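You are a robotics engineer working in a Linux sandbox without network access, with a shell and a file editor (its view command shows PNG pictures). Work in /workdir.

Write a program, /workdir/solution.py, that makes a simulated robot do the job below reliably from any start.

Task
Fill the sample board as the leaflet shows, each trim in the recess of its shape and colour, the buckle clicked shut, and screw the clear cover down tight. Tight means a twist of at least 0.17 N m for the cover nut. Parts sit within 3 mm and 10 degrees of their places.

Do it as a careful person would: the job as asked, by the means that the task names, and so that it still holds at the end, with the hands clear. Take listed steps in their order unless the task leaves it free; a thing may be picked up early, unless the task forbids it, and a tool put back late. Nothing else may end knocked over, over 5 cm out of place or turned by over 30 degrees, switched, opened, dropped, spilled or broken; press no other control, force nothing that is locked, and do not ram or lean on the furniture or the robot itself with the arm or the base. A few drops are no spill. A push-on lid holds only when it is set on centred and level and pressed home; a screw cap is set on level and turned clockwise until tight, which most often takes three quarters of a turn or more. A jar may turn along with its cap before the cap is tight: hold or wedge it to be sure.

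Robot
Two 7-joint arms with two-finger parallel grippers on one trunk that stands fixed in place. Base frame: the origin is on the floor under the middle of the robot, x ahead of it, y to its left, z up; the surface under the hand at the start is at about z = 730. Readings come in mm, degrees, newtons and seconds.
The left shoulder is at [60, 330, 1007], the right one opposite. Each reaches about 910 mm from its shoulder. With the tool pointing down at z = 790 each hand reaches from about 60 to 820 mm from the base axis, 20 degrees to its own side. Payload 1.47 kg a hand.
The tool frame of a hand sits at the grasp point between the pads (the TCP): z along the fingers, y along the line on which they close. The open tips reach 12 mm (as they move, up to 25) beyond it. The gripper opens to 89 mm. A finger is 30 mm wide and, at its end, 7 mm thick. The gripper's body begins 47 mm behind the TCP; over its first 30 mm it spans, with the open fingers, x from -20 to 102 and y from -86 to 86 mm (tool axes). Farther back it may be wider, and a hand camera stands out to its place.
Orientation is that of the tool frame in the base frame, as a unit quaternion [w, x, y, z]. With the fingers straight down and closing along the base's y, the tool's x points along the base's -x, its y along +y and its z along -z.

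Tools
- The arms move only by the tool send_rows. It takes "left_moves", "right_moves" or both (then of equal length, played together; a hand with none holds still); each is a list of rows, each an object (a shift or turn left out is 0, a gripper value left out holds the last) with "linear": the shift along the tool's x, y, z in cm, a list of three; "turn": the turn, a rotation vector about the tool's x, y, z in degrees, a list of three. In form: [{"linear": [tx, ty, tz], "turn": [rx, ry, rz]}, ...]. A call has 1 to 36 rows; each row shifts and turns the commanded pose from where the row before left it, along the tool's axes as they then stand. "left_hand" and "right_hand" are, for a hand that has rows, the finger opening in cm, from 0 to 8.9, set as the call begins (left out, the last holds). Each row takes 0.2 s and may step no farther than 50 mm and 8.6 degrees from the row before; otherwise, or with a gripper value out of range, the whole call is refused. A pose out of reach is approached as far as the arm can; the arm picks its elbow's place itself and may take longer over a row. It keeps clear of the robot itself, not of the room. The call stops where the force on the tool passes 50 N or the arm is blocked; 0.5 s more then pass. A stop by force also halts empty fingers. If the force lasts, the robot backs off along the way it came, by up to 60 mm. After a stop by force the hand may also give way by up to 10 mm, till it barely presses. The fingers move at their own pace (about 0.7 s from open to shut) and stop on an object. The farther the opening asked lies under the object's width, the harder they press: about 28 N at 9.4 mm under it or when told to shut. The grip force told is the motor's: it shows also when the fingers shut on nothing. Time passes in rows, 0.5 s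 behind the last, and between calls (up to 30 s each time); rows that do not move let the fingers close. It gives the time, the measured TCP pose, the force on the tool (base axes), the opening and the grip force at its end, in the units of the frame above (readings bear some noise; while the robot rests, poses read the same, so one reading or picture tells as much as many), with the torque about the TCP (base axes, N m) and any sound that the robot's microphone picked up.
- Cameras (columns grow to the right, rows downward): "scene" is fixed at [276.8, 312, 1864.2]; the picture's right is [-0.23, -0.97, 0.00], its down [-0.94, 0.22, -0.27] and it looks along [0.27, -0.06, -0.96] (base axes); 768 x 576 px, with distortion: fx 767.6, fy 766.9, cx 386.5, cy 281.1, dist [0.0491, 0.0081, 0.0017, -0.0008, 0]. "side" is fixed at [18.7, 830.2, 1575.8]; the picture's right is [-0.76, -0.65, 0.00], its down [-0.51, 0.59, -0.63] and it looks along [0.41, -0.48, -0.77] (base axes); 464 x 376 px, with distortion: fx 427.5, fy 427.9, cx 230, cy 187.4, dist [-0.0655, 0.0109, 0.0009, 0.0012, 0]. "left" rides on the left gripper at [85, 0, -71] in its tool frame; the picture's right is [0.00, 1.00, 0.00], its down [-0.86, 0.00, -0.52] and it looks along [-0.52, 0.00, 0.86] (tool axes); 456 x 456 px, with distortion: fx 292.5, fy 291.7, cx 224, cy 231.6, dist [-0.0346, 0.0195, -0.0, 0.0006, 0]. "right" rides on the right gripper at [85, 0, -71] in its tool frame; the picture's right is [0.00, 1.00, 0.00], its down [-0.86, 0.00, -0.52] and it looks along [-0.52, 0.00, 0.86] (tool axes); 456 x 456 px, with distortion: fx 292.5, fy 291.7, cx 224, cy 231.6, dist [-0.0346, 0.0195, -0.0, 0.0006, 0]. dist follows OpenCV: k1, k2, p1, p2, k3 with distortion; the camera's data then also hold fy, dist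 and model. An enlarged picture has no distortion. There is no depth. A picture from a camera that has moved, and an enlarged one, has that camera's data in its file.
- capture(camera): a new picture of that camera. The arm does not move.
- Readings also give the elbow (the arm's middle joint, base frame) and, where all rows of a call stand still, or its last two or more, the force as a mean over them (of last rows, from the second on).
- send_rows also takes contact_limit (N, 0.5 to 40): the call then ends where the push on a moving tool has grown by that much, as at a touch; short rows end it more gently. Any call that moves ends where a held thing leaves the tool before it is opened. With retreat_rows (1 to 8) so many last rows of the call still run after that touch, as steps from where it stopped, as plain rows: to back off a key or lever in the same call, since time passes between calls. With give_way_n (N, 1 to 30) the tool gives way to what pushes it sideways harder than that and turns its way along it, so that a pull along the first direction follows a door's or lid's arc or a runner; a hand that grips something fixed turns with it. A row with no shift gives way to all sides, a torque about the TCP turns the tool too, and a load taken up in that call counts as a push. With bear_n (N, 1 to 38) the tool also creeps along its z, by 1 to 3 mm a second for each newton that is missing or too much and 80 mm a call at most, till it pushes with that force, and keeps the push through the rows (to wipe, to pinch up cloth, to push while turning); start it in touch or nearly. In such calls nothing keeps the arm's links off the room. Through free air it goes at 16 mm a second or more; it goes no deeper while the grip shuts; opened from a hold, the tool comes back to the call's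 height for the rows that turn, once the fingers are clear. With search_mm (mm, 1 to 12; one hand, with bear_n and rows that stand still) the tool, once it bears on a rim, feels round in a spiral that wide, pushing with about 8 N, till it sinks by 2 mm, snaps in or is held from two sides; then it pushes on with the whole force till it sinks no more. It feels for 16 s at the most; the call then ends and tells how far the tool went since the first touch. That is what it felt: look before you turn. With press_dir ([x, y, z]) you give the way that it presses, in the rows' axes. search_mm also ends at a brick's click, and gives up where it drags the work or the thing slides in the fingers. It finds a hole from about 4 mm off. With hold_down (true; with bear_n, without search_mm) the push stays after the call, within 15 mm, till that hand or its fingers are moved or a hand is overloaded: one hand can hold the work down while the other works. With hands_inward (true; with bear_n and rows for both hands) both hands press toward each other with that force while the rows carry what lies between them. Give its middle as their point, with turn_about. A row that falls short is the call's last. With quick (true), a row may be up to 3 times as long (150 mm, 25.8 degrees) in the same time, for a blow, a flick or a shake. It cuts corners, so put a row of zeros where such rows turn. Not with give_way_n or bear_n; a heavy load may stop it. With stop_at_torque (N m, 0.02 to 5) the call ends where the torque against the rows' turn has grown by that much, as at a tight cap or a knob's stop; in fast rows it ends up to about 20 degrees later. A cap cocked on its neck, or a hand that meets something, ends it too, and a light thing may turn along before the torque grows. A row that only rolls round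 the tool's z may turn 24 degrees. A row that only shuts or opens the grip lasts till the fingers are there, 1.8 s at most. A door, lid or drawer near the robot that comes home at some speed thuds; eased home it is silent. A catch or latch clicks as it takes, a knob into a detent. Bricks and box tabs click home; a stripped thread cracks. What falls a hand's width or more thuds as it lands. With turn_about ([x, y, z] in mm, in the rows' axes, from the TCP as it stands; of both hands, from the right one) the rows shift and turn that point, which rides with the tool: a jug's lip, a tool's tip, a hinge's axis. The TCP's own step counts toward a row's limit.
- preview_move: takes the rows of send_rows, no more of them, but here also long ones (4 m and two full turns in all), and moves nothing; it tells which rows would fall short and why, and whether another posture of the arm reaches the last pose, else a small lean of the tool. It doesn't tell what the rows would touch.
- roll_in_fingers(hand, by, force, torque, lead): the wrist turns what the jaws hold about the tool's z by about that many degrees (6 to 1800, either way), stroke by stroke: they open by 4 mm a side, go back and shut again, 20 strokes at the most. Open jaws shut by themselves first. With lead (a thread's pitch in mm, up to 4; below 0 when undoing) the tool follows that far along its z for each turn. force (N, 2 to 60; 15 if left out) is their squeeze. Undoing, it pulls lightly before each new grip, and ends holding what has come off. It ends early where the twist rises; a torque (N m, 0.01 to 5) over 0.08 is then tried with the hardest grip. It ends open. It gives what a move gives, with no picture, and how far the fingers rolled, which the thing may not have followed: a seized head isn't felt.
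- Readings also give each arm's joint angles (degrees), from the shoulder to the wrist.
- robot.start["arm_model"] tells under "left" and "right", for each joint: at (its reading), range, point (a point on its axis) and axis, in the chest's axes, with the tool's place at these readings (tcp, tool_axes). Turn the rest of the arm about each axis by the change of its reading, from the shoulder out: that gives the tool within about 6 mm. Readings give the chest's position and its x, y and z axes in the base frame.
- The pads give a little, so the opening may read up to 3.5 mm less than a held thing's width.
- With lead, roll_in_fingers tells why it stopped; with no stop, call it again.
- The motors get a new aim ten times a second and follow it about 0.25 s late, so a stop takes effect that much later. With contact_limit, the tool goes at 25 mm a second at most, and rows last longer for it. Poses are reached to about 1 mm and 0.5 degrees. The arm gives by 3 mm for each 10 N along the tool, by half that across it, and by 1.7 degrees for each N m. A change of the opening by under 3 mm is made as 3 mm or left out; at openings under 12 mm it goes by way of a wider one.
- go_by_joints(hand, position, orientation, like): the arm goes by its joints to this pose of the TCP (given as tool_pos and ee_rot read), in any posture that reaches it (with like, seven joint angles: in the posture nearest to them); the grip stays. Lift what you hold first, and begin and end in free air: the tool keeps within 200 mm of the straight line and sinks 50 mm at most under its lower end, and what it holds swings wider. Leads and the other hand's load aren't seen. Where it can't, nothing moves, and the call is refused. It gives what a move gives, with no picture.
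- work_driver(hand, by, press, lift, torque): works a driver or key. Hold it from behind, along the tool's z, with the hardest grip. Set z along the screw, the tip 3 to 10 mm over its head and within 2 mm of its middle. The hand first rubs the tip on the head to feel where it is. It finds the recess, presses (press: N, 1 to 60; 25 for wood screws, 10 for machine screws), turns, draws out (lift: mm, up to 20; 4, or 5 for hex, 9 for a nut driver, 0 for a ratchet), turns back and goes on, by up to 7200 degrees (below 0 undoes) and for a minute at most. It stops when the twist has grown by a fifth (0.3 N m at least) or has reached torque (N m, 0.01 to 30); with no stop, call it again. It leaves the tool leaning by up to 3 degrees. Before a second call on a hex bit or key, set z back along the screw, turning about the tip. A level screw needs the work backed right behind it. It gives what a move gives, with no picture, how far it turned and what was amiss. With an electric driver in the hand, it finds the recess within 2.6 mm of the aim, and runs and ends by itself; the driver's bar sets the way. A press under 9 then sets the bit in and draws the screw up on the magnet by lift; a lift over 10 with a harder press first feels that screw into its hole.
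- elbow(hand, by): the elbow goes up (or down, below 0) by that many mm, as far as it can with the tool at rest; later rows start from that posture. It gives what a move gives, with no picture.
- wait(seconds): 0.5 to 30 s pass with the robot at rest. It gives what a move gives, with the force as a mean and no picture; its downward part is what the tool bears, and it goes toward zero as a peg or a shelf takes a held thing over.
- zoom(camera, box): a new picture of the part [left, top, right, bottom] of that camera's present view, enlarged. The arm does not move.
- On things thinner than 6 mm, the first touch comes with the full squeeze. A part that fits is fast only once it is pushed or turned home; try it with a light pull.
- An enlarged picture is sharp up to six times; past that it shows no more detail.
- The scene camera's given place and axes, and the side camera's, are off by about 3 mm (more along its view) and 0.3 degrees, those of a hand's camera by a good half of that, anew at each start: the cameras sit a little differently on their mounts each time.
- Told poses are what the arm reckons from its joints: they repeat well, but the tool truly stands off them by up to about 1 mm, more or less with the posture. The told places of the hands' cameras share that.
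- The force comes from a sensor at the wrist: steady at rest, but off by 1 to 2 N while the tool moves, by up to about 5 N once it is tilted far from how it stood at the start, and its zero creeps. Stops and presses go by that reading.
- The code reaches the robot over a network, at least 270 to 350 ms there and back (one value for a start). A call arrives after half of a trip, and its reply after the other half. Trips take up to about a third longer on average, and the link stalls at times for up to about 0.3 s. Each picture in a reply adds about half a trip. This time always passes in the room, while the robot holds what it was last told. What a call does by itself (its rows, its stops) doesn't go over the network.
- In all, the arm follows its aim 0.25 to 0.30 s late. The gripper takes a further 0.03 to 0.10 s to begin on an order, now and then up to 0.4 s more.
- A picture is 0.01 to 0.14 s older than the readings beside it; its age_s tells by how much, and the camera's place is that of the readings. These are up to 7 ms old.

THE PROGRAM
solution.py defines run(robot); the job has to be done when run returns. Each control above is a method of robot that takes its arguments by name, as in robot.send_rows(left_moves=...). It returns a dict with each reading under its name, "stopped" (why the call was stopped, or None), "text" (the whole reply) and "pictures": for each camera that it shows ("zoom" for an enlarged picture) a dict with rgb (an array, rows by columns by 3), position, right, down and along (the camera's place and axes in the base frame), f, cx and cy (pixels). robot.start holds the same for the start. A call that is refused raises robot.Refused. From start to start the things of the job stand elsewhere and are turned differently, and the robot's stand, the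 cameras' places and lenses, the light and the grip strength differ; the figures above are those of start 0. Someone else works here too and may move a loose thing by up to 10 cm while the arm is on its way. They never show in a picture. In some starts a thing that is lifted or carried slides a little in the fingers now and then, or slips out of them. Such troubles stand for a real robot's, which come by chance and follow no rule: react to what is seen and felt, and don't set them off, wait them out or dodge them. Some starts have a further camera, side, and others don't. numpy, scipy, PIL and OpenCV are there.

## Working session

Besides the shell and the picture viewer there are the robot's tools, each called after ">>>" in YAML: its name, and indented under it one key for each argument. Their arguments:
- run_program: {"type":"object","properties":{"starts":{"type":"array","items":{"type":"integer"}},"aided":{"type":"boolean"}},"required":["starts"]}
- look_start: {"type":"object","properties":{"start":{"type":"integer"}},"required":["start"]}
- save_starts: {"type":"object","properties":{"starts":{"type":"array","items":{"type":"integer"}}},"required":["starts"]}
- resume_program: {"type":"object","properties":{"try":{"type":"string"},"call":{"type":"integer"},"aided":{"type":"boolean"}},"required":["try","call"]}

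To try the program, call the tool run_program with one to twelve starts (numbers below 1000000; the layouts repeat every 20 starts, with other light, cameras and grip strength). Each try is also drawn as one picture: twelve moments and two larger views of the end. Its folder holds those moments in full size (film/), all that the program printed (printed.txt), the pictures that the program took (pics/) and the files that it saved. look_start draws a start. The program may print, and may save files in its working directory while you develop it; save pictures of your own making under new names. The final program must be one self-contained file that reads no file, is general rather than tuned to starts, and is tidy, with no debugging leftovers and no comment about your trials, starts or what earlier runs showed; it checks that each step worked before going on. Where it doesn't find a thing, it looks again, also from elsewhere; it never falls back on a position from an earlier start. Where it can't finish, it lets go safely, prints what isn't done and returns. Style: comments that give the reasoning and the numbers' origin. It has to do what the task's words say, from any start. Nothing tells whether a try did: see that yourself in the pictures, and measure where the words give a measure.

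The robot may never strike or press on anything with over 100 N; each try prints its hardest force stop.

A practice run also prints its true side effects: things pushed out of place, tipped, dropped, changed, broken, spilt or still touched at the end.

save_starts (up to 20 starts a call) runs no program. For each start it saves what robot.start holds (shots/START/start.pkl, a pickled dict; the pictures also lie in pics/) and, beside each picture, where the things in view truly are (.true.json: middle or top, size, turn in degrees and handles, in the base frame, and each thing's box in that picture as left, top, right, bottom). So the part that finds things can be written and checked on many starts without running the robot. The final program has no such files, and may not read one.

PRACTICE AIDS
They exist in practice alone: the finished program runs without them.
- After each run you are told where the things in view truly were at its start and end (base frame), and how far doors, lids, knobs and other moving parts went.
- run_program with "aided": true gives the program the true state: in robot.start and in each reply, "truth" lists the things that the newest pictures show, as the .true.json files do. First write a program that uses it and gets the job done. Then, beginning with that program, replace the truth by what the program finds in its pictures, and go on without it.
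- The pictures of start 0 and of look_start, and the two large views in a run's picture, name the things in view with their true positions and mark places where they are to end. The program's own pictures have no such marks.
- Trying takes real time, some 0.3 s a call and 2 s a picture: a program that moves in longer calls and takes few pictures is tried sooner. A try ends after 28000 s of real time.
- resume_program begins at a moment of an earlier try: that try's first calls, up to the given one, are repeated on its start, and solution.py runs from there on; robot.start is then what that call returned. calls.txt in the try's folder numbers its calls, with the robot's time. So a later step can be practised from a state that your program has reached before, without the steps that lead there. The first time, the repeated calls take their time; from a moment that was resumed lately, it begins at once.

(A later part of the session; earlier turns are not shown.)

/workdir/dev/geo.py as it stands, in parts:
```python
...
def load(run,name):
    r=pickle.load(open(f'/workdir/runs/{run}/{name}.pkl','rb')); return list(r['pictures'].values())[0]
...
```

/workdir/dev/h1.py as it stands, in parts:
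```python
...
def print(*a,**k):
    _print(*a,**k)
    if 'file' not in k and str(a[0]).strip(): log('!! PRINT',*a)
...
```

>>> run_program:
  starts: [135,136,137,138,139,140,141,142,143,144,145,146]

```text
start 135: the program ran to its end; ended at 2161 s after 1093 calls; force stops 0; side effects: none; picture: runs/045_start135/film.png
truly, at the start (base frame, mm): sample rope lock middle [322.0, 101.0, 736.0], turned -75.0 degrees; sample rope lock middle [443.0, -285.0, 736.0], turned 173.0 degrees; sample rope lock middle [804.0, -116.0, 736.0], turned 84.0 degrees; sample rope lock middle [367.0, 207.0, 736.0], turned 65.0 degrees; sample rope lock middle [336.0, -69.0, 736.0], turned 164.0 degrees; narrow ladder buckle middle [495.0, -100.0, 753.0], turned -90.0 degrees; medium ladder buckle middle [495.0, -160.0, 753.0], turned -90.0 degrees; wide ladder buckle middle [495.0, -25.0, 753.0], turned -90.0 degrees; narrow strap ring middle [560.0, -15.0, 752.0], turned -90.0 degrees; medium strap ring middle [560.0, -160.0, 752.0], turned -90.0 degrees; wide strap ring middle [560.0, -85.0, 752.0], turned -90.0 degrees; barrel toggle middle [665.0, -41.0, 743.0], turned -117.0 degrees; barrel toggle middle [461.0, -290.0, 754.0], turned -78.0 degrees; barrel toggle middle [355.0, 103.0, 743.0], turned 153.0 degrees; buckle socket middle [379.0, -188.0, 737.0], turned 18.0 degrees; board cover middle [455.0, 555.0, 743.0], turned -110.0 degrees
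truly, at the end (base frame, mm): sample rope lock middle [587.0, 318.0, 748.0], turned -91.0 degrees; sample rope lock middle [586.0, 268.0, 748.0], turned -92.0 degrees; sample rope lock middle [584.0, 219.0, 748.0], turned -94.0 degrees; sample rope lock middle [584.0, 169.0, 748.0], turned -92.0 degrees; sample rope lock middle [583.0, 119.0, 748.0], turned -91.0 degrees; narrow ladder buckle middle [525.0, 338.0, 746.0], turned -92.0 degrees; medium ladder buckle middle [525.0, 300.0, 746.0], turned -91.0 degrees; wide ladder buckle middle [523.0, 253.0, 746.0], turned -91.0 degrees; narrow strap ring middle [522.0, 198.0, 745.0], turned -92.0 degrees; medium strap ring middle [522.0, 158.0, 745.0], turned -92.0 degrees; wide strap ring middle [521.0, 109.0, 745.0], turned -92.0 degrees; barrel toggle middle [456.0, 325.0, 755.0], turned 90.0 degrees; barrel toggle middle [454.0, 287.0, 755.0], turned -93.0 degrees; barrel toggle middle [454.0, 249.0, 755.0], turned 89.0 degrees; buckle socket middle [452.0, 180.0, 749.0], turned -2.0 degrees; board cover middle [511.0, 220.0, 783.0], turned -91.0 degrees
Setback with the blue rope lock: the blue rope lock is not where it was.
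Setback with the green rope lock: the green rope lock has slipped.
Setback with the 38 mm strap ring: the 38 mm strap ring has slipped.
Setback with the cover: the white rope lock is not where it was.
Setback with the white rope lock: the white rope lock has slipped.
The board is filled and its cover is tight.

start 136: the program ran to its end; ended at 1429 s after 731 calls; force stops 0; side effects: none; picture: runs/045_start136/film.png
truly, at the start (base frame, mm): sample rope lock middle [402.0, 90.0, 736.0], turned 130.0 degrees; sample rope lock middle [408.0, -206.0, 736.0], turned -21.0 degrees; sample rope lock middle [445.0, -18.0, 736.0], turned 3.0 degrees; sample rope lock middle [543.0, -243.0, 736.0], turned -114.0 degrees; sample rope lock middle [478.0, -133.0, 736.0], turned -78.0 degrees; narrow ladder buckle middle [545.0, -50.0, 753.0], turned -90.0 degrees; medium ladder buckle middle [545.0, -110.0, 753.0], turned -90.0 degrees; wide ladder buckle middle [545.0, 25.0, 753.0], turned -90.0 degrees; narrow strap ring middle [610.0, 35.0, 752.0], turned -90.0 degrees; medium strap ring middle [610.0, -110.0, 752.0], turned -90.0 degrees; wide strap ring middle [610.0, -35.0, 752.0], turned -90.0 degrees; barrel toggle middle [362.0, -57.0, 743.0], turned -168.0 degrees; barrel toggle middle [413.0, 22.0, 743.0], turned 121.0 degrees; barrel toggle middle [596.0, -171.0, 737.0], turned -170.0 degrees; buckle socket middle [375.0, -112.0, 737.0], turned -12.0 degrees; board cover middle [544.0, 570.0, 743.0], turned -6.0 degrees
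truly, at the end (base frame, mm): sample rope lock middle [638.0, 349.0, 748.0], turned -90.0 degrees; sample rope lock middle [638.0, 299.0, 748.0], turned -90.0 degrees; sample rope lock middle [637.0, 249.0, 748.0], turned -90.0 degrees; sample rope lock middle [638.0, 199.0, 748.0], turned -90.0 degrees; sample rope lock middle [637.0, 149.0, 748.0], turned -90.0 degrees; narrow ladder buckle middle [576.0, 366.0, 746.0], turned -90.0 degrees; medium ladder buckle middle [575.0, 329.0, 746.0], turned -90.0 degrees; wide ladder buckle middle [576.0, 282.0, 746.0], turned -90.0 degrees; narrow strap ring middle [575.0, 226.0, 745.0], turned -90.0 degrees; medium strap ring middle [576.0, 186.0, 745.0], turned -90.0 degrees; wide strap ring middle [576.0, 138.0, 745.0], turned -90.0 degrees; barrel toggle middle [505.0, 353.0, 755.0], turned -89.0 degrees; barrel toggle middle [506.0, 315.0, 755.0], turned 91.0 degrees; barrel toggle middle [505.0, 277.0, 755.0], turned 89.0 degrees; buckle socket middle [506.0, 207.0, 749.0], turned 0.0 degrees; board cover middle [563.0, 248.0, 783.0], turned -90.0 degrees
The board is filled and its cover is tight.

start 137: the program ran to its end; ended at 1390 s after 716 calls; force stops 0; side effects: none; picture: runs/045_start137/film.png
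truly, at the start (base frame, mm): sample rope lock middle [401.0, 318.0, 736.0], turned -146.0 degrees; sample rope lock middle [550.0, -283.0, 736.0], turned -2.0 degrees; sample rope lock middle [405.0, -286.0, 736.0], turned -69.0 degrees; sample rope lock middle [469.0, -52.0, 736.0], turned -137.0 degrees; sample rope lock middle [381.0, -28.0, 736.0], turned 88.0 degrees; narrow ladder buckle middle [545.0, -100.0, 753.0], turned -90.0 degrees; medium ladder buckle middle [545.0, -160.0, 753.0], turned -90.0 degrees; wide ladder buckle middle [545.0, -25.0, 753.0], turned -90.0 degrees; narrow strap ring middle [610.0, -15.0, 752.0], turned -90.0 degrees; medium strap ring middle [610.0, -160.0, 752.0], turned -90.0 degrees; wide strap ring middle [610.0, -85.0, 752.0], turned -90.0 degrees; barrel toggle middle [715.0, 270.0, 756.0], turned -59.0 degrees; barrel toggle middle [441.0, -148.0, 743.0], turned 80.0 degrees; barrel toggle middle [711.0, 162.0, 743.0], turned 50.0 degrees; buckle socket middle [373.0, -188.0, 737.0], turned 21.0 degrees; board cover middle [526.0, 533.0, 742.0], turned -29.0 degrees
truly, at the end (base frame, mm): sample rope lock middle [638.0, 302.0, 748.0], turned -90.0 degrees; sample rope lock middle [639.0, 251.0, 748.0], turned -90.0 degrees; sample rope lock middle [639.0, 201.0, 748.0], turned -90.0 degrees; sample rope lock middle [639.0, 152.0, 748.0], turned -90.0 degrees; sample rope lock middle [638.0, 101.0, 748.0], turned -90.0 degrees; narrow ladder buckle middle [576.0, 320.0, 746.0], turned -89.0 degrees; medium ladder buckle middle [577.0, 282.0, 746.0], turned -90.0 degrees; wide ladder buckle middle [577.0, 235.0, 746.0], turned -90.0 degrees; narrow strap ring middle [576.0, 179.0, 745.0], turned -90.0 degrees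; medium strap ring middle [577.0, 139.0, 745.0], turned -90.0 degrees; wide strap ring middle [578.0, 90.0, 745.0], turned -90.0 degrees; barrel toggle middle [507.0, 305.0, 755.0], turned -91.0 degrees; barrel toggle middle [507.0, 266.0, 755.0], turned -91.0 degrees; barrel toggle middle [507.0, 229.0, 755.0], turned -89.0 degrees; buckle socket middle [508.0, 159.0, 749.0], turned 1.0 degrees; board cover middle [565.0, 201.0, 783.0], turned -90.0 degrees
The board is filled and its cover is tight.

start 138: the program ran to its end; ended at 1397 s after 735 calls; force stops 0; side effects: none; picture: runs/045_start138/film.png
truly, at the start (base frame, mm): sample rope lock middle [243.0, 197.0, 736.0], turned 7.0 degrees; sample rope lock middle [234.0, 72.0, 736.0], turned 140.0 degrees; sample rope lock middle [235.0, -236.0, 736.0], turned 50.0 degrees; sample rope lock middle [315.0, -77.0, 736.0], turned 63.0 degrees; sample rope lock middle [351.0, -255.0, 736.0], turned -29.0 degrees; narrow ladder buckle middle [395.0, -50.0, 753.0], turned -90.0 degrees; medium ladder buckle middle [395.0, -110.0, 753.0], turned -90.0 degrees; wide ladder buckle middle [395.0, 25.0, 753.0], turned -90.0 degrees; narrow strap ring middle [460.0, 35.0, 752.0], turned -90.0 degrees; medium strap ring middle [460.0, -110.0, 752.0], turned -90.0 degrees; wide strap ring middle [460.0, -35.0, 752.0], turned -90.0 degrees; barrel toggle middle [576.0, -86.0, 743.0], turned -140.0 degrees; barrel toggle middle [310.0, 64.0, 743.0], turned -145.0 degrees; barrel toggle middle [298.0, -110.0, 743.0], turned 76.0 degrees; buckle socket middle [239.0, -110.0, 737.0], turned 7.0 degrees; board cover middle [377.0, 565.0, 743.0], turned -2.0 degrees
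truly, at the end (base frame, mm): sample rope lock middle [487.0, 351.0, 748.0], turned -90.0 degrees; sample rope lock middle [486.0, 302.0, 748.0], turned -91.0 degrees; sample rope lock middle [486.0, 251.0, 748.0], turned -91.0 degrees; sample rope lock middle [485.0, 201.0, 748.0], turned -91.0 degrees; sample rope lock middle [486.0, 151.0, 748.0], turned -90.0 degrees; narrow ladder buckle middle [425.0, 370.0, 746.0], turned -90.0 degrees; medium ladder buckle middle [425.0, 332.0, 746.0], turned -90.0 degrees; wide ladder buckle middle [425.0, 285.0, 746.0], turned -90.0 degrees; narrow strap ring middle [424.0, 229.0, 745.0], turned -91.0 degrees; medium strap ring middle [424.0, 190.0, 745.0], turned -91.0 degrees; wide strap ring middle [424.0, 140.0, 745.0], turned -90.0 degrees; barrel toggle middle [354.0, 355.0, 755.0], turned 91.0 degrees; barrel toggle middle [355.0, 318.0, 755.0], turned 88.0 degrees; barrel toggle middle [354.0, 280.0, 755.0], turned -89.0 degrees; buckle socket middle [354.0, 209.0, 749.0], turned 0.0 degrees; board cover middle [412.0, 252.0, 783.0], turned -90.0 degrees
The board is filled and its cover is tight.

start 139: the program ran to its end; ended at 1301 s after 701 calls; force stops 0; side effects: none; picture: runs/045_start139/film.png
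truly, at the start (base frame, mm): sample rope lock middle [385.0, -76.0, 736.0], turned -40.0 degrees; sample rope lock middle [366.0, 23.0, 736.0], turned -92.0 degrees; sample rope lock middle [302.0, -47.0, 736.0], turned -95.0 degrees; sample rope lock middle [287.0, -222.0, 736.0], turned 150.0 degrees; sample rope lock middle [305.0, 158.0, 736.0], turned 130.0 degrees; narrow ladder buckle middle [470.0, -97.0, 753.0], turned -84.0 degrees; medium ladder buckle middle [476.0, -157.0, 753.0], turned -84.0 degrees; wide ladder buckle middle [462.0, -23.0, 753.0], turned -84.0 degrees; narrow strap ring middle [525.0, -6.0, 752.0], turned -84.0 degrees; medium strap ring middle [540.0, -150.0, 752.0], turned -84.0 degrees; wide strap ring middle [533.0, -76.0, 752.0], turned -84.0 degrees; barrel toggle middle [248.0, 72.0, 743.0], turned 67.0 degrees; barrel toggle middle [309.0, -36.0, 754.0], turned 21.0 degrees; barrel toggle middle [343.0, -197.0, 743.0], turned -49.0 degrees; buckle socket middle [286.0, -112.0, 737.0], turned 18.0 degrees; board cover middle [424.0, 612.0, 743.0], turned 66.0 degrees
truly, at the end (base frame, mm): sample rope lock middle [538.0, 350.0, 748.0], turned -90.0 degrees; sample rope lock middle [538.0, 301.0, 748.0], turned -90.0 degrees; sample rope lock middle [537.0, 251.0, 748.0], turned -90.0 degrees; sample rope lock middle [538.0, 201.0, 748.0], turned -90.0 degrees; sample rope lock middle [538.0, 151.0, 748.0], turned -91.0 degrees; narrow ladder buckle middle [476.0, 369.0, 746.0], turned -90.0 degrees; medium ladder buckle middle [476.0, 331.0, 746.0], turned -90.0 degrees; wide ladder buckle middle [476.0, 284.0, 746.0], turned -90.0 degrees; narrow strap ring middle [477.0, 229.0, 745.0], turned -91.0 degrees;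 medium strap ring middle [476.0, 189.0, 745.0], turned -89.0 degrees; wide strap ring middle [476.0, 139.0, 745.0], turned -90.0 degrees; barrel toggle middle [406.0, 355.0, 755.0], turned -91.0 degrees; barrel toggle middle [406.0, 317.0, 755.0], turned -91.0 degrees; barrel toggle middle [406.0, 278.0, 755.0], turned -89.0 degrees; buckle socket middle [406.0, 209.0, 749.0], turned 0.0 degrees; board cover middle [465.0, 250.0, 783.0], turned 90.0 degrees
The board is filled and its cover is tight.

start 140: the program ran to its end; ended at 1352 s after 705 calls; force stops 0; side effects: none; picture: runs/045_start140/film.png
truly, at the start (base frame, mm): sample rope lock middle [346.0, 138.0, 736.0], turned -75.0 degrees; sample rope lock middle [406.0, 9.0, 736.0], turned 149.0 degrees; sample rope lock middle [334.0, 34.0, 736.0], turned -130.0 degrees; sample rope lock middle [524.0, -184.0, 736.0], turned 56.0 degrees; sample rope lock middle [738.0, 49.0, 736.0], turned 119.0 degrees; narrow ladder buckle middle [508.0, -7.0, 753.0], turned -88.0 degrees; medium ladder buckle middle [510.0, -67.0, 753.0], turned -88.0 degrees; wide ladder buckle middle [506.0, 68.0, 753.0], turned -88.0 degrees; narrow strap ring middle [571.0, 79.0, 752.0], turned -88.0 degrees; medium strap ring middle [575.0, -66.0, 752.0], turned -88.0 degrees; wide strap ring middle [573.0, 9.0, 752.0], turned -88.0 degrees; barrel toggle middle [443.0, -93.0, 743.0], turned -92.0 degrees; barrel toggle middle [312.0, 226.0, 743.0], turned 136.0 degrees; barrel toggle middle [367.0, -145.0, 743.0], turned 98.0 degrees; buckle socket middle [396.0, -77.0, 737.0], turned 11.0 degrees; board cover middle [539.0, 604.0, 743.0], turned 3.0 degrees
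truly, at the end (base frame, mm): sample rope lock middle [587.0, 400.0, 748.0], turned -90.0 degrees; sample rope lock middle [587.0, 351.0, 748.0], turned -90.0 degrees; sample rope lock middle [587.0, 300.0, 748.0], turned -90.0 degrees; sample rope lock middle [588.0, 250.0, 748.0], turned -90.0 degrees; sample rope lock middle [587.0, 201.0, 748.0], turned -90.0 degrees; narrow ladder buckle middle [525.0, 419.0, 746.0], turned -90.0 degrees; medium ladder buckle middle [526.0, 381.0, 746.0], turned -90.0 degrees; wide ladder buckle middle [526.0, 332.0, 746.0], turned -90.0 degrees; narrow strap ring middle [526.0, 277.0, 745.0], turned -91.0 degrees; medium strap ring middle [526.0, 238.0, 745.0], turned -90.0 degrees; wide strap ring middle [526.0, 190.0, 745.0], turned -90.0 degrees; barrel toggle middle [455.0, 404.0, 755.0], turned 89.0 degrees; barrel toggle middle [455.0, 365.0, 755.0], turned 89.0 degrees; barrel toggle middle [456.0, 328.0, 755.0], turned 91.0 degrees; buckle socket middle [456.0, 258.0, 749.0], turned 0.0 degrees; board cover middle [514.0, 299.0, 783.0], turned 90.0 degrees
Setback with the green rope lock: the green rope lock has slipped.
Setback with the yellow rope lock: the yellow rope lock is not where it was.
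Setback with the buckle plug: the buckle plug has slipped.
The board is filled and its cover is tight.

start 141: the program ran to its end; ended at 1324 s after 691 calls; force stops 0; side effects: none; picture: runs/045_start141/film.png
truly, at the start (base frame, mm): sample rope lock middle [226.0, -8.0, 736.0], turned 114.0 degrees; sample rope lock middle [346.0, -264.0, 736.0], turned 96.0 degrees; sample rope lock middle [316.0, -168.0, 736.0], turned -29.0 degrees; sample rope lock middle [262.0, -337.0, 736.0], turned -152.0 degrees; sample rope lock middle [299.0, -57.0, 736.0], turned 68.0 degrees; narrow ladder buckle middle [417.0, -152.0, 753.0], turned -87.0 degrees; medium ladder buckle middle [420.0, -212.0, 753.0], turned -87.0 degrees; wide ladder buckle middle [412.0, -77.0, 753.0], turned -87.0 degrees; narrow strap ring middle [476.0, -63.0, 752.0], turned -87.0 degrees; medium strap ring middle [485.0, -208.0, 752.0], turned -87.0 degrees; wide strap ring middle [481.0, -133.0, 752.0], turned -87.0 degrees; barrel toggle middle [252.0, -137.0, 743.0], turned -36.0 degrees; barrel toggle middle [322.0, -27.0, 743.0], turned -14.0 degrees; barrel toggle middle [316.0, -239.0, 743.0], turned -150.0 degrees; buckle socket middle [244.0, -168.0, 737.0], turned 7.0 degrees; board cover middle [379.0, 447.0, 743.0], turned 3.0 degrees
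truly, at the end (base frame, mm): sample rope lock middle [488.0, 251.0, 748.0], turned -89.0 degrees; sample rope lock middle [489.0, 200.0, 748.0], turned -90.0 degrees; sample rope lock middle [489.0, 151.0, 748.0], turned -90.0 degrees; sample rope lock middle [489.0, 101.0, 748.0], turned -90.0 degrees; sample rope lock middle [490.0, 50.0, 748.0], turned -89.0 degrees; narrow ladder buckle middle [427.0, 269.0, 746.0], turned -90.0 degrees; medium ladder buckle middle [426.0, 230.0, 746.0], turned -90.0 degrees; wide ladder buckle middle [427.0, 183.0, 746.0], turned -89.0 degrees; narrow strap ring middle [427.0, 127.0, 745.0], turned -90.0 degrees; medium strap ring middle [427.0, 88.0, 745.0], turned -90.0 degrees; wide strap ring middle [427.0, 39.0, 745.0], turned -90.0 degrees; barrel toggle middle [356.0, 254.0, 755.0], turned -89.0 degrees; barrel toggle middle [357.0, 216.0, 755.0], turned -91.0 degrees; barrel toggle middle [357.0, 178.0, 755.0], turned 88.0 degrees; buckle socket middle [357.0, 108.0, 749.0], turned 0.0 degrees; board cover middle [415.0, 150.0, 783.0], turned 90.0 degrees
The board is filled and its cover is tight.

start 142: the program ran to its end; ended at 1650 s after 828 calls; force stops 0; side effects: none; picture: runs/045_start142/film.png
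truly, at the start (base frame, mm): sample rope lock middle [261.0, -213.0, 736.0], turned 34.0 degrees; sample rope lock middle [223.0, 212.0, 736.0], turned 153.0 degrees; sample rope lock middle [250.0, -35.0, 736.0], turned -179.0 degrees; sample rope lock middle [247.0, 97.0, 736.0], turned 161.0 degrees; sample rope lock middle [316.0, -100.0, 736.0], turned -66.0 degrees; narrow ladder buckle middle [402.0, -58.0, 753.0], turned -85.0 degrees; medium ladder buckle middle [407.0, -117.0, 753.0], turned -85.0 degrees; wide ladder buckle middle [396.0, 17.0, 753.0], turned -85.0 degrees; narrow strap ring middle [460.0, 32.0, 752.0], turned -85.0 degrees; medium strap ring middle [472.0, -112.0, 752.0], turned -85.0 degrees; wide strap ring middle [466.0, -38.0, 752.0], turned -85.0 degrees; barrel toggle middle [567.0, -89.0, 743.0], turned -72.0 degrees; barrel toggle middle [590.0, -168.0, 743.0], turned 56.0 degrees; barrel toggle middle [339.0, -202.0, 743.0], turned -142.0 degrees; buckle socket middle [238.0, -114.0, 737.0], turned -18.0 degrees; board cover middle [414.0, 539.0, 743.0], turned 5.0 degrees
truly, at the end (base frame, mm): sample rope lock middle [481.0, 372.0, 748.0], turned -88.0 degrees; sample rope lock middle [483.0, 322.0, 748.0], turned -88.0 degrees; sample rope lock middle [484.0, 272.0, 748.0], turned -87.0 degrees; sample rope lock middle [486.0, 222.0, 748.0], turned -88.0 degrees; sample rope lock middle [488.0, 172.0, 748.0], turned -88.0 degrees; narrow ladder buckle middle [418.0, 388.0, 746.0], turned -88.0 degrees; medium ladder buckle middle [420.0, 349.0, 746.0], turned -88.0 degrees; wide ladder buckle middle [422.0, 303.0, 746.0], turned -87.0 degrees; narrow strap ring middle [424.0, 247.0, 745.0], turned -88.0 degrees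; medium strap ring middle [425.0, 207.0, 745.0], turned -88.0 degrees; wide strap ring middle [427.0, 159.0, 745.0], turned -88.0 degrees; barrel toggle middle [350.0, 371.0, 755.0], turned -86.0 degrees; barrel toggle middle [351.0, 334.0, 755.0], turned 92.0 degrees; barrel toggle middle [352.0, 295.0, 755.0], turned 91.0 degrees; buckle socket middle [355.0, 225.0, 749.0], turned 2.0 degrees; board cover middle [410.0, 270.0, 783.0], turned 92.0 degrees
Setback with the white rope lock: the white rope lock has slipped.
Setback with the white rope lock: the left hand did not get where it should.
Setback with the 38 mm ladder buckle: the 38 mm ladder buckle has slipped.
Setback with the 25 mm ladder buckle: the 25 mm ladder buckle has slipped.
Setback with the 25 mm ladder buckle: the 25 mm ladder buckle has slipped.
Setback with the purple toggle: the purple toggle has slipped.
The board is filled and its cover is tight.

start 143: the program ran to its end; ended at 1371 s after 739 calls; force stops 0; side effects: none; picture: runs/045_start143/film.png
truly, at the start (base frame, mm): sample rope lock middle [480.0, -216.0, 736.0], turned 80.0 degrees; sample rope lock middle [361.0, -212.0, 736.0], turned 128.0 degrees; sample rope lock middle [223.0, 120.0, 736.0], turned 125.0 degrees; sample rope lock middle [275.0, -242.0, 736.0], turned 48.0 degrees; sample rope lock middle [240.0, 24.0, 736.0], turned 55.0 degrees; narrow ladder buckle middle [394.0, -40.0, 753.0], turned -94.0 degrees; medium ladder buckle middle [390.0, -100.0, 753.0], turned -94.0 degrees; wide ladder buckle middle [399.0, 34.0, 753.0], turned -94.0 degrees; narrow strap ring middle [464.0, 40.0, 752.0], turned -94.0 degrees; medium strap ring middle [454.0, -105.0, 752.0], turned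 -94.0 degrees; wide strap ring middle [460.0, -30.0, 752.0], turned -94.0 degrees; barrel toggle middle [256.0, -10.0, 743.0], turned -154.0 degrees; barrel toggle middle [613.0, -92.0, 743.0], turned -45.0 degrees; barrel toggle middle [580.0, 53.0, 743.0], turned -180.0 degrees; buckle socket middle [247.0, -130.0, 737.0], turned -14.0 degrees; board cover middle [421.0, 539.0, 743.0], turned -7.0 degrees
truly, at the end (base frame, mm): sample rope lock middle [488.0, 350.0, 748.0], turned -90.0 degrees; sample rope lock middle [487.0, 301.0, 748.0], turned -91.0 degrees; sample rope lock middle [487.0, 251.0, 748.0], turned -90.0 degrees; sample rope lock middle [487.0, 200.0, 748.0], turned -90.0 degrees; sample rope lock middle [486.0, 151.0, 748.0], turned -90.0 degrees; narrow ladder buckle middle [426.0, 370.0, 746.0], turned -90.0 degrees; medium ladder buckle middle [425.0, 331.0, 746.0], turned -90.0 degrees; wide ladder buckle middle [425.0, 284.0, 746.0], turned -90.0 degrees; narrow strap ring middle [426.0, 229.0, 745.0], turned -90.0 degrees; medium strap ring middle [425.0, 189.0, 745.0], turned -90.0 degrees; wide strap ring middle [426.0, 140.0, 745.0], turned -90.0 degrees; barrel toggle middle [356.0, 356.0, 755.0], turned 89.0 degrees; barrel toggle middle [356.0, 317.0, 755.0], turned -93.0 degrees; barrel toggle middle [355.0, 279.0, 755.0], turned 89.0 degrees; buckle socket middle [355.0, 209.0, 749.0], turned 0.0 degrees; board cover middle [414.0, 251.0, 783.0], turned -90.0 degrees
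Setback with the yellow rope lock: the yellow rope lock has slipped.
Setback with the far cover nut: the far cover nut has slipped.
Setback with the far cover nut: the far cover nut has slipped.
The board is filled and its cover is tight.

start 144: the program ran to its end; ended at 1502 s after 757 calls; force stops 0; side effects: none; picture: runs/045_start144/film.png
truly, at the start (base frame, mm): sample rope lock middle [402.0, 140.0, 736.0], turned -158.0 degrees; sample rope lock middle [759.0, -119.0, 736.0], turned 90.0 degrees; sample rope lock middle [398.0, -37.0, 736.0], turned -20.0 degrees; sample rope lock middle [375.0, 33.0, 736.0], turned 88.0 degrees; sample rope lock middle [540.0, -222.0, 736.0], turned 86.0 degrees; narrow ladder buckle middle [545.0, -50.0, 753.0], turned -90.0 degrees; medium ladder buckle middle [545.0, -110.0, 753.0], turned -90.0 degrees; wide ladder buckle middle [545.0, 25.0, 753.0], turned -90.0 degrees; narrow strap ring middle [610.0, 35.0, 752.0], turned -90.0 degrees; medium strap ring middle [610.0, -110.0, 752.0], turned -90.0 degrees; wide strap ring middle [610.0, -35.0, 752.0], turned -90.0 degrees; barrel toggle middle [465.0, 32.0, 743.0], turned -107.0 degrees; barrel toggle middle [390.0, 83.0, 743.0], turned 49.0 degrees; barrel toggle middle [496.0, -79.0, 743.0], turned -99.0 degrees; buckle socket middle [420.0, -154.0, 737.0], turned 16.0 degrees; board cover middle [584.0, 568.0, 743.0], turned 1.0 degrees
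truly, at the end (base frame, mm): sample rope lock middle [638.0, 352.0, 748.0], turned -90.0 degrees; sample rope lock middle [638.0, 301.0, 748.0], turned -90.0 degrees; sample rope lock middle [638.0, 251.0, 748.0], turned -90.0 degrees; sample rope lock middle [637.0, 201.0, 748.0], turned -90.0 degrees; sample rope lock middle [638.0, 151.0, 748.0], turned -90.0 degrees; narrow ladder buckle middle [577.0, 370.0, 746.0], turned -90.0 degrees; medium ladder buckle middle [576.0, 332.0, 746.0], turned -90.0 degrees; wide ladder buckle middle [577.0, 285.0, 746.0], turned -90.0 degrees; narrow strap ring middle [576.0, 229.0, 745.0], turned -90.0 degrees; medium strap ring middle [576.0, 189.0, 745.0], turned -90.0 degrees; wide strap ring middle [575.0, 140.0, 745.0], turned -90.0 degrees; barrel toggle middle [506.0, 355.0, 755.0], turned 87.0 degrees; barrel toggle middle [506.0, 318.0, 755.0], turned 90.0 degrees; barrel toggle middle [506.0, 279.0, 755.0], turned 90.0 degrees; buckle socket middle [507.0, 209.0, 749.0], turned 0.0 degrees; board cover middle [564.0, 251.0, 783.0], turned 90.0 degrees
Setback with the purple toggle: the purple toggle has slipped.
The near cover nut binds too early; turning it back.
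The board is filled and its cover is tight.

start 145: the program ran to its end; ended at 1363 s after 680 calls; force stops 0; side effects: none; picture: runs/045_start145/film.png
truly, at the start (base frame, mm): sample rope lock middle [361.0, -44.0, 736.0], turned -135.0 degrees; sample rope lock middle [326.0, 63.0, 736.0], turned -172.0 degrees; sample rope lock middle [367.0, -134.0, 736.0], turned 176.0 degrees; sample rope lock middle [347.0, -328.0, 736.0], turned 75.0 degrees; sample rope lock middle [598.0, -341.0, 736.0], turned -168.0 degrees; narrow ladder buckle middle [476.0, -148.0, 753.0], turned -89.0 degrees; medium ladder buckle middle [477.0, -208.0, 753.0], turned -89.0 degrees; wide ladder buckle middle [476.0, -73.0, 753.0], turned -89.0 degrees; narrow strap ring middle [541.0, -62.0, 752.0], turned -89.0 degrees; medium strap ring middle [542.0, -207.0, 752.0], turned -89.0 degrees; wide strap ring middle [541.0, -132.0, 752.0], turned -89.0 degrees; barrel toggle middle [672.0, 177.0, 743.0], turned 80.0 degrees; barrel toggle middle [678.0, 98.0, 743.0], turned 117.0 degrees; barrel toggle middle [679.0, -237.0, 743.0], turned 79.0 degrees; buckle socket middle [334.0, -211.0, 737.0], turned 1.0 degrees; board cover middle [486.0, 461.0, 743.0], turned -15.0 degrees
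truly, at the end (base frame, mm): sample rope lock middle [588.0, 249.0, 748.0], turned -90.0 degrees; sample rope lock middle [589.0, 201.0, 748.0], turned -90.0 degrees; sample rope lock middle [588.0, 150.0, 748.0], turned -90.0 degrees; sample rope lock middle [588.0, 101.0, 748.0], turned -90.0 degrees; sample rope lock middle [589.0, 51.0, 748.0], turned -89.0 degrees; narrow ladder buckle middle [527.0, 268.0, 746.0], turned -90.0 degrees; medium ladder buckle middle [527.0, 231.0, 746.0], turned -90.0 degrees; wide ladder buckle middle [527.0, 183.0, 746.0], turned -90.0 degrees; narrow strap ring middle [527.0, 128.0, 745.0], turned -90.0 degrees; medium strap ring middle [527.0, 88.0, 745.0], turned -90.0 degrees; wide strap ring middle [527.0, 39.0, 745.0], turned -91.0 degrees; barrel toggle middle [457.0, 254.0, 755.0], turned -90.0 degrees; barrel toggle middle [456.0, 215.0, 755.0], turned 93.0 degrees; barrel toggle middle [456.0, 177.0, 755.0], turned -92.0 degrees; buckle socket middle [457.0, 107.0, 749.0], turned 1.0 degrees; board cover middle [515.0, 149.0, 783.0], turned -90.0 degrees
The board is filled and its cover is tight.

start 146: the program ran to its end; ended at 1664 s after 833 calls; force stops 0; side effects: none; picture: runs/045_start146/film.png
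truly, at the start (base frame, mm): sample rope lock middle [339.0, -37.0, 736.0], turned 124.0 degrees; sample rope lock middle [362.0, -398.0, 736.0], turned -85.0 degrees; sample rope lock middle [393.0, -133.0, 736.0], turned -89.0 degrees; sample rope lock middle [444.0, -255.0, 736.0], turned -104.0 degrees; sample rope lock middle [523.0, -359.0, 736.0], turned -11.0 degrees; narrow ladder buckle middle [531.0, -198.0, 753.0], turned -89.0 degrees; medium ladder buckle middle [531.0, -258.0, 753.0], turned -89.0 degrees; wide ladder buckle middle [530.0, -123.0, 753.0], turned -89.0 degrees; narrow strap ring middle [594.0, -113.0, 752.0], turned -89.0 degrees; medium strap ring middle [596.0, -258.0, 752.0], turned -89.0 degrees; wide strap ring middle [595.0, -183.0, 752.0], turned -89.0 degrees; barrel toggle middle [331.0, -245.0, 757.0], turned -143.0 degrees; barrel toggle middle [304.0, -119.0, 743.0], turned 79.0 degrees; barrel toggle middle [670.0, -159.0, 755.0], turned 40.0 degrees; buckle socket middle [325.0, -230.0, 737.0], turned -8.0 degrees; board cover middle [552.0, 429.0, 743.0], turned 0.0 degrees
truly, at the end (base frame, mm): sample rope lock middle [588.0, 201.0, 748.0], turned -90.0 degrees; sample rope lock middle [589.0, 152.0, 748.0], turned -90.0 degrees; sample rope lock middle [589.0, 101.0, 748.0], turned -90.0 degrees; sample rope lock middle [590.0, 51.0, 748.0], turned -91.0 degrees; sample rope lock middle [589.0, 2.0, 748.0], turned -90.0 degrees; narrow ladder buckle middle [527.0, 219.0, 746.0], turned -89.0 degrees; medium ladder buckle middle [527.0, 181.0, 746.0], turned -89.0 degrees; wide ladder buckle middle [528.0, 134.0, 746.0], turned -90.0 degrees; narrow strap ring middle [527.0, 79.0, 745.0], turned -90.0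 degrees; medium strap ring middle [527.0, 39.0, 745.0], turned -90.0 degrees; wide strap ring middle [528.0, -10.0, 745.0], turned -89.0 degrees; barrel toggle middle [456.0, 205.0, 755.0], turned 89.0 degrees; barrel toggle middle [457.0, 166.0, 755.0], turned 90.0 degrees; barrel toggle middle [457.0, 128.0, 755.0], turned 91.0 degrees; buckle socket middle [458.0, 59.0, 749.0], turned 0.0 degrees; board cover middle [515.0, 101.0, 783.0], turned 90.0 degrees
Setback with the white rope lock: the white rope lock is not where it was.
The board is filled and its cover is tight.
```

```bash
cd /workdir && cmp solution.py runs/045_start135/solution.py && echo same; ls runs/045_start135 runs/045_start135/film; ls runs/045_start135/pics | tail -5; tail -12 runs/045_start144/calls.txt | cut -c1-250
```

```text
same
runs/045_start135:
calls.txt
film
film.png
pics
printed.txt
solution.py

runs/045_start135/film:
00_0s.png
01_62s.png
02_125s.png
03_206s.png
04_336s.png
05_521s.png
06_717s.png
07_984s.png
08_1221s.png
09_1508s.png
10_1762s.png
11_2161s.png
990_zoom.png
997_zoom.json
997_zoom.png
999_zoom.json
999_zoom.png
746 1484.4 s send_rows
747 1485.7 s send_rows
748 1487.2 s send_rows
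749 1487.6 s zoom
750 1489.5 s send_rows
751 1489.8 s zoom
752 1491.2 s send_rows
753 1492.5 s send_rows
754 1493.7 s send_rows
755 1495.0 s send_rows
756 1499.5 s send_rows
757 1501.7 s go_by_joints
```

View /workdir/runs/045_start135/film.png

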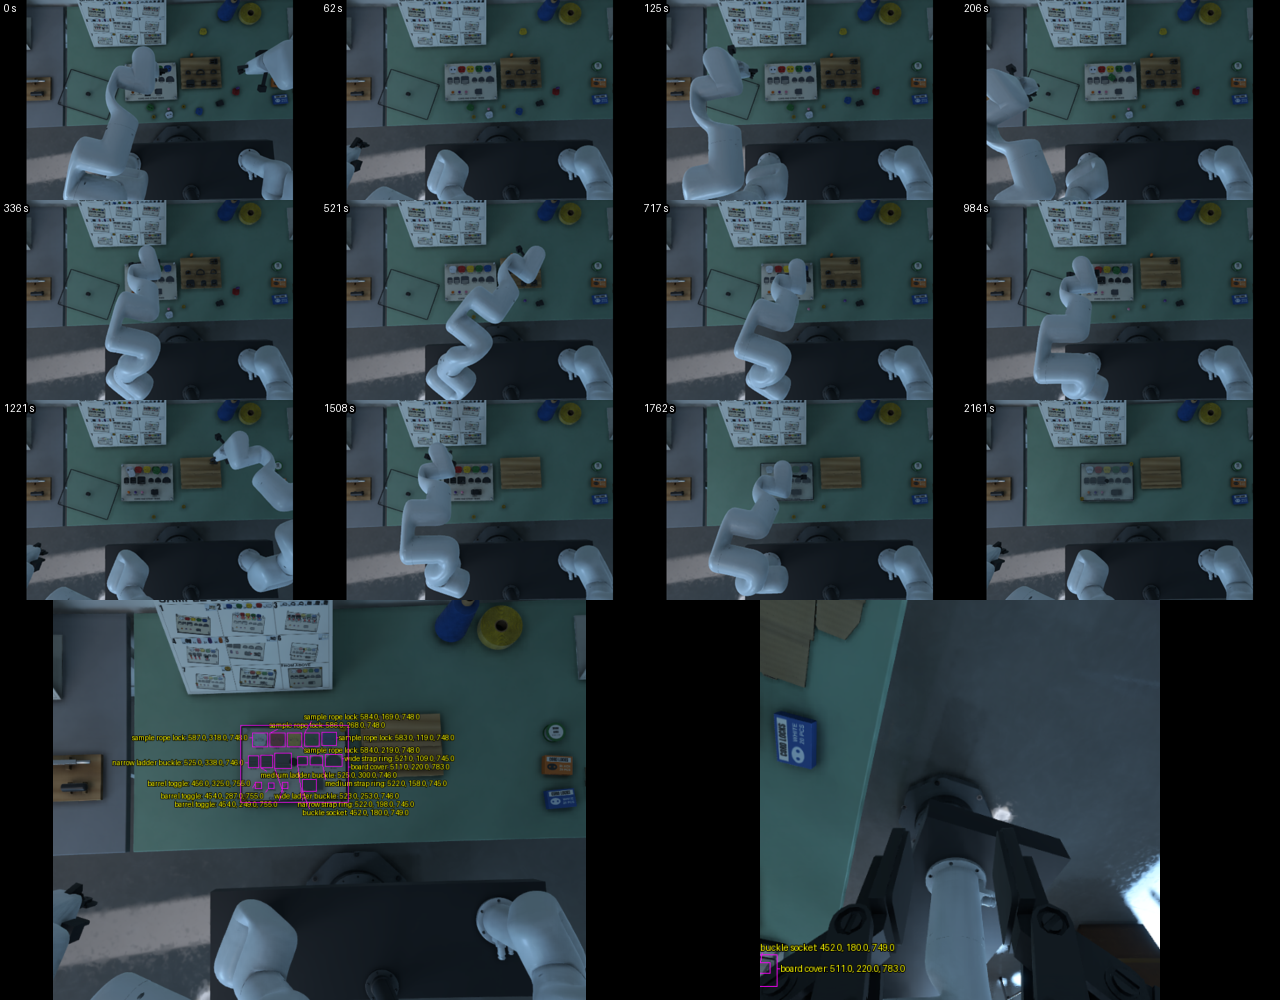

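```bash
cd /workdir && cat runs/045_start135/pics/999_zoom.json; echo; python3 - <<'E'
import glob,json,os
import numpy as np
F=sorted(glob.glob('runs/045_start135/pics/*_zoom.json'),key=lambda f:int(os.path.basename(f).split('_')[0]))
print(len(F))
T={int(l.split()[0]):l.split()[1] for l in open('runs/045_start135/calls.txt') if l[0].isdigit()}
last=None
for f in F:
    n=int(os.path.basename(f).split('_')[0]); d=json.load(open(f)); p=np.round(d['position'])
    if 590<n<800 and (last is None or abs(p-last).max()>3): print(n,T.get(n),p,round(d['f']))
    last=p
E
```

```text
{"position": [550.8, 145.7, 879.0], "right": [0.7602, 0.6497, -0.002], "down": [0.5563, -0.6493, 0.5185], "along": [0.3356, -0.3953, -0.855], "f": 1272.3, "cx": 214.8, "cy": -23.8, "age_s": 0.08}
387
593 1203.0 [360.  18. 834.] 1322
598 1217.4 [381. 209. 866.] 462
604 1230.5 [382. 208. 891.] 594
606 1233.0 [469. 166. 891.] 594
608 1241.2 [ 435. -178.  879.] 1035
610 1245.3 [ 339. -169.  879.] 1037
613 1253.2 [ 380. -188.  834.] 1323
618 1265.0 [414. 361. 864.] 459
624 1274.9 [415. 361. 891.] 594
626 1283.2 [511. 350. 891.] 588
629 1286.5 [ 646. -121.  879.] 1035
631 1292.1 [588. -44. 880.] 1019
634 1301.2 [756. -38. 835.] 1374
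639 1311.4 [376. 281. 865.] 472
645 1322.0 [377. 282. 892.] 605
647 1324.7 [463. 239. 892.] 599
654 1339.0 [ 699. -155.  884.] 767
656 1342.5 [ 619. -100.  884.] 734
659 1344.0 [ 620. -100.  838.] 769
672 1371.0 [ 380. -234.  871.] 758
674 1378.9 [ 456. -175.  870.] 718
677 1382.7 [ 456. -176.  827.] 760
681 1387.2 [454. 199. 859.] 402
693 1412.0 [458.  81. 888.] 605
695 1416.3 [534. 142. 889.] 605
704 1434.9 [538. 162. 889.] 610
706 1437.4 [480.  84. 888.] 611
708 1441.5 [532. 149. 888.] 605
710 1443.5 [508. 244. 888.] 605
712 1447.9 [532. 302. 990.] 569
717 1459.6 [493. 138. 990.] 569
723 1474.3 [662.  87. 887.] 605
725 1477.3 [640. 182. 887.] 605
727 1479.5 [660. 147. 886.] 827
729 1481.9 [581. 204. 885.] 827
732 1486.5 [579.  34. 842.] 930
736 1493.4 [583.  35. 860.] 446
742 1503.4 [581.  36. 887.] 599
744 1507.8 [661.  89. 888.] 605
746 1516.2 [665. 144. 889.] 605
748 1520.6 [636. 236. 888.] 605
750 1532.1 [642. 116. 886.] 817
752 1534.0 [547.  92. 886.] 807
755 1535.9 [609. 250. 841.] 942
761 1543.1 [586. 250. 868.] 456
767 1556.0 [586. 246. 894.] 610
769 1558.3 [663. 187. 889.] 599
771 1561.9 [670. 259. 888.] 605
773 1569.5 [624. 344. 888.] 605
775 1573.5 [667. 286. 886.] 827
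777 1576.9 [596. 352. 886.] 828
780 1581.2 [572. 184. 840.] 917
784 1587.7 [585. 176. 848.] 432
796 1608.7 [581. 171. 877.] 600
798 1614.5 [663. 224. 883.] 599
```

```bash
cd /workdir && cat dev/mont.py; cat > dev/pm.py <<'E'
import sys,cv2,numpy as np,glob
run=sys.argv[1]; cols=int(sys.argv[2]); ims=[]
for n in sys.argv[3:]:
    f=glob.glob(f'/workdir/runs/{run}/pics/{int(n):03d}_*.png')[0]
    im=cv2.imread(f); im=(255*(im/255.)**.65).astype(np.uint8); im=cv2.resize(im,(400,400)); cv2.putText(im,n,(5,20),0,.7,(0,255,255),2); ims.append(im)
while len(ims)%cols: ims.append(ims[0]*0)
cv2.imwrite('/workdir/dev/v.png',np.vstack([np.hstack(ims[i:i+cols]) for i in range(0,len(ims),cols)]))
E
python3 dev/pm.py 045_start135 4 712 714 717 719 713 715 718 720 723 725 742 744 746 748 767 769
```

```text
import sys, cv2, numpy as np
def mont(ims,cols,size=None,gamma=0.6,out='/workdir/dev/v.png'):
    o=[]
    for im in ims:
        if isinstance(im,str): im=cv2.imread(im)
        if im.ndim==2: im=cv2.cvtColor(im,cv2.COLOR_GRAY2BGR)
        if size: im=cv2.resize(im,(size,int(size*im.shape[0]/im.shape[1])),interpolation=cv2.INTER_AREA if size<im.shape[1] else cv2.INTER_CUBIC)
        o.append((255*(im/255.)**gamma).astype(np.uint8))
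    h=max(i.shape[0] for i in o); w=max(i.shape[1] for i in o)
    rows=-(-len(o)//cols)
    M=np.zeros((rows*h,cols*w,3),np.uint8)
    for k,i in enumerate(o): M[k//cols*h:k//cols*h+i.shape[0],k%cols*w:k%cols*w+i.shape[1]]=i
    cv2.imwrite(out,M)
if __name__=='__main__':
    mont(sys.argv[3:],int(sys.argv[1]),int(sys.argv[2]) or None)
```

View /workdir/dev/v.png

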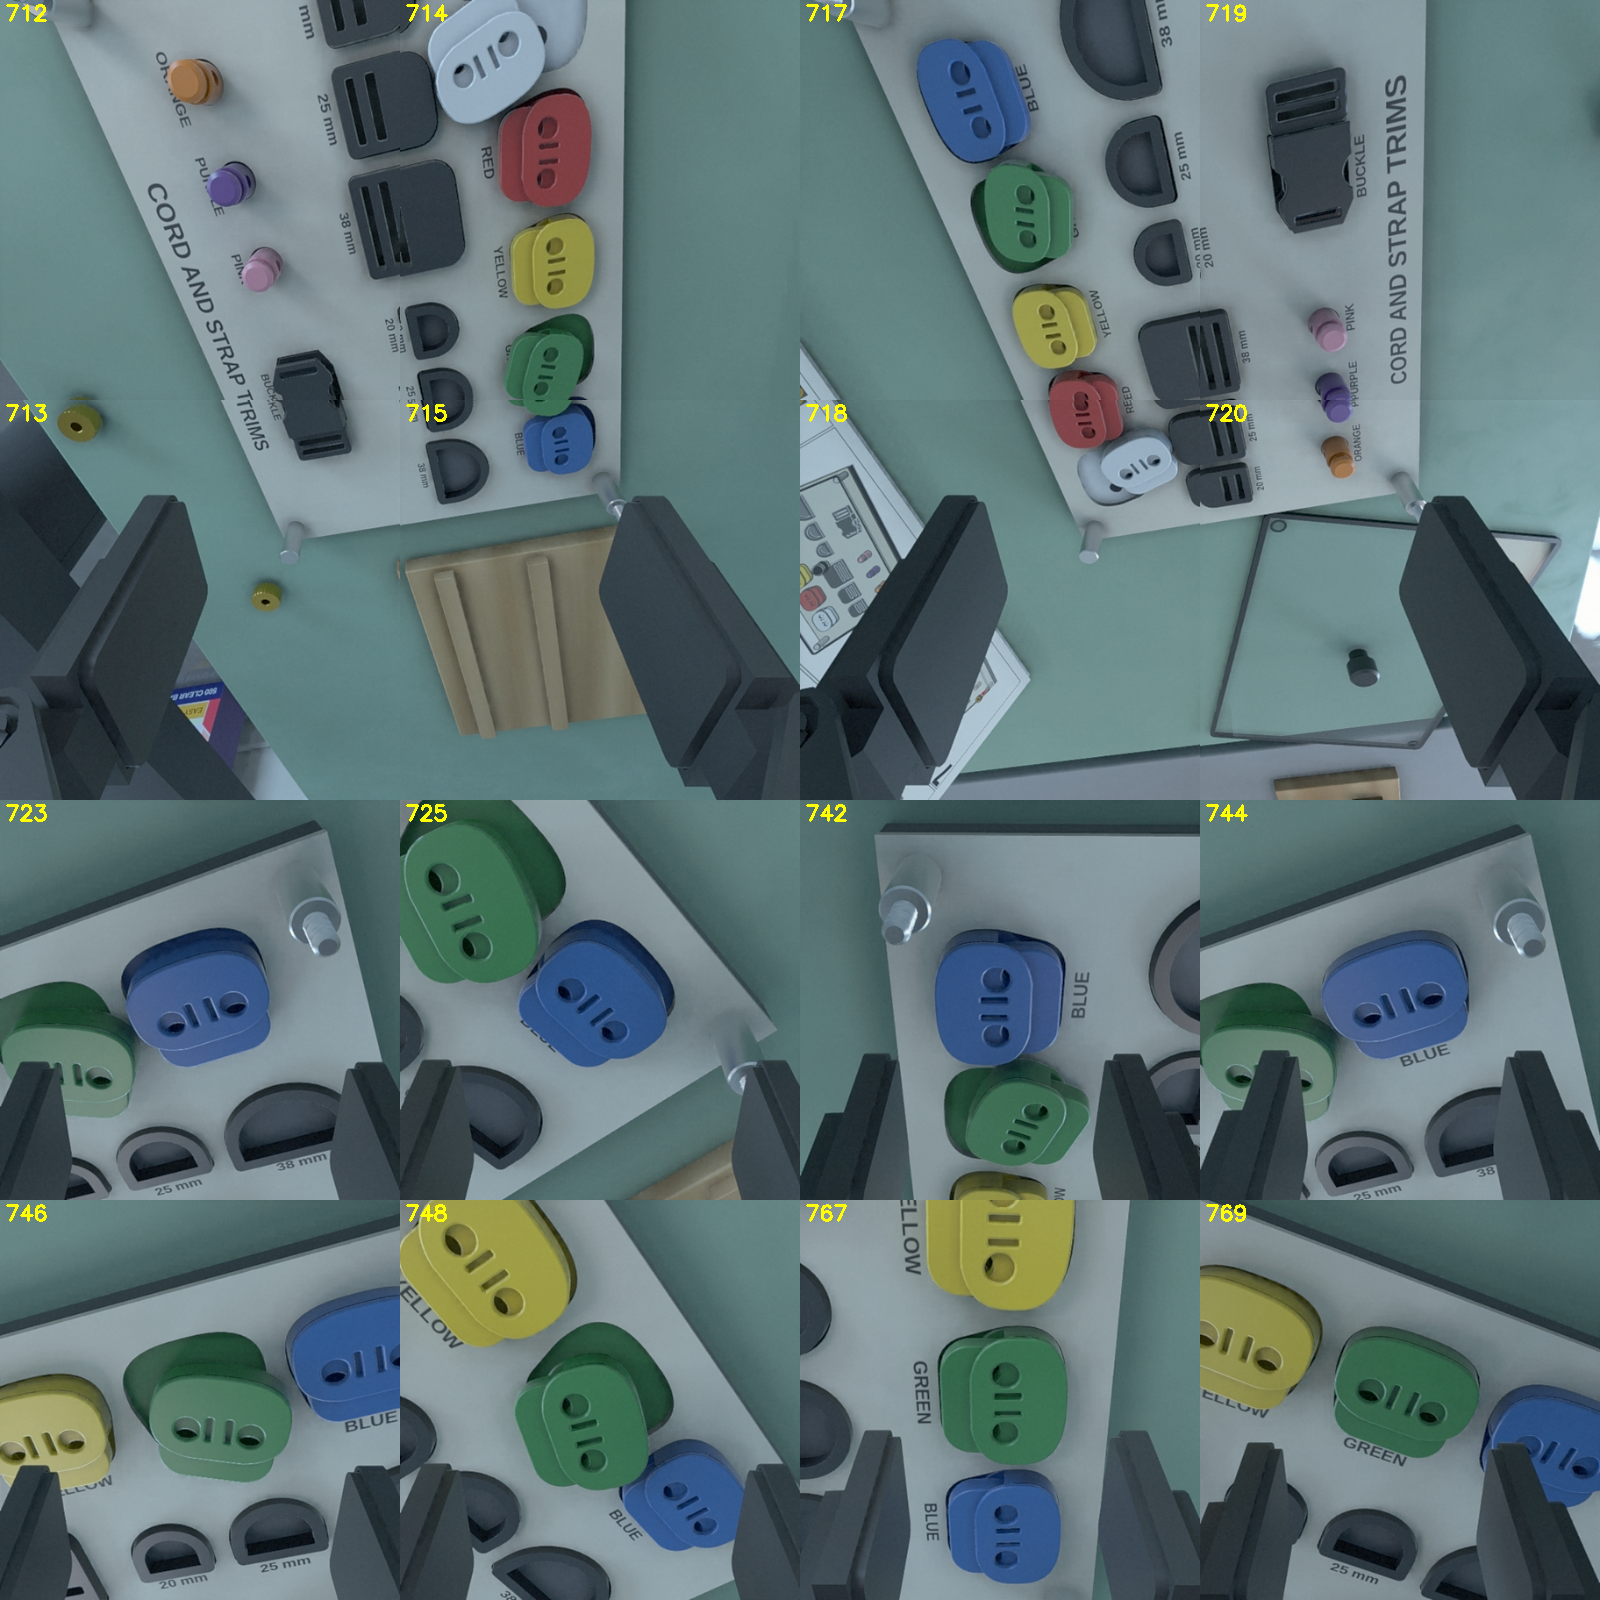

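```bash
cd /workdir && cat > dev/n4.py <<'E'
import glob,json,os,sys,cv2
import numpy as np
run=sys.argv[1]; P=np.array(eval(sys.argv[2]),float); lo,hi=int(sys.argv[3]),int(sys.argv[4])
F=sorted(glob.glob(f'/workdir/runs/{run}/pics/*_zoom.json'),key=lambda f:int(os.path.basename(f).split('_')[0]))
T={int(l.split()[0]):l.split()[1] for l in open(f'/workdir/runs/{run}/calls.txt') if l[0].isdigit()}
out=[]
for f in F:
    n=int(os.path.basename(f).split('_')[0]); d=json.load(open(f))
    if not lo<=n<=hi: continue
    q=P-d['position']; z=q@d['along']; u=d['cx']+d['f']*(q@d['right'])/z; v=d['cy']+d['f']*(q@d['down'])/z
    h,w=cv2.imread(f[:-4]+'png').shape[:2]
    if z>0 and 0<u<w and 0<v<h: out.append(f"{n}({T[n]}s{',scene' if d['position'][2]>1300 else ''})")
print(' '.join(out))
E
python3 dev/n4.py 045_start135 "(586,160,753)" 0 720; python3 dev/n4.py 045_start135 "(586,310,753)" 0 720
```

```text
13(15.8s,scene) 18(34.1s,scene) 24(48.0s) 33(60.8s) 42(84.6s,scene) 70(141.1s,scene) 91(180.9s) 120(234.8s,scene) 139(285.5s) 140(288.2s) 146(306.2s) 148(310.5s) 186(400.1s) 187(403.2s) 193(416.5s) 195(418.6s) 233(504.7s) 296(634.6s,scene) 314(664.8s,scene) 376(767.5s) 401(819.7s) 403(824.1s) 415(842.3s) 421(854.8s) 454(916.8s) 455(919.7s) 460(929.6s) 714(1451.5s) 717(1459.6s)
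13(15.8s,scene) 18(34.1s,scene) 26(48.9s) 42(84.6s,scene) 70(141.1s,scene) 120(234.8s,scene) 233(504.7s) 269(580.1s) 270(580.5s) 275(583.4s) 277(584.5s) 296(634.6s,scene) 314(664.8s,scene) 435(881.0s) 441(889.9s) 475(955.5s) 524(1048.6s) 639(1311.4s) 714(1451.5s) 718(1460.0s)
```

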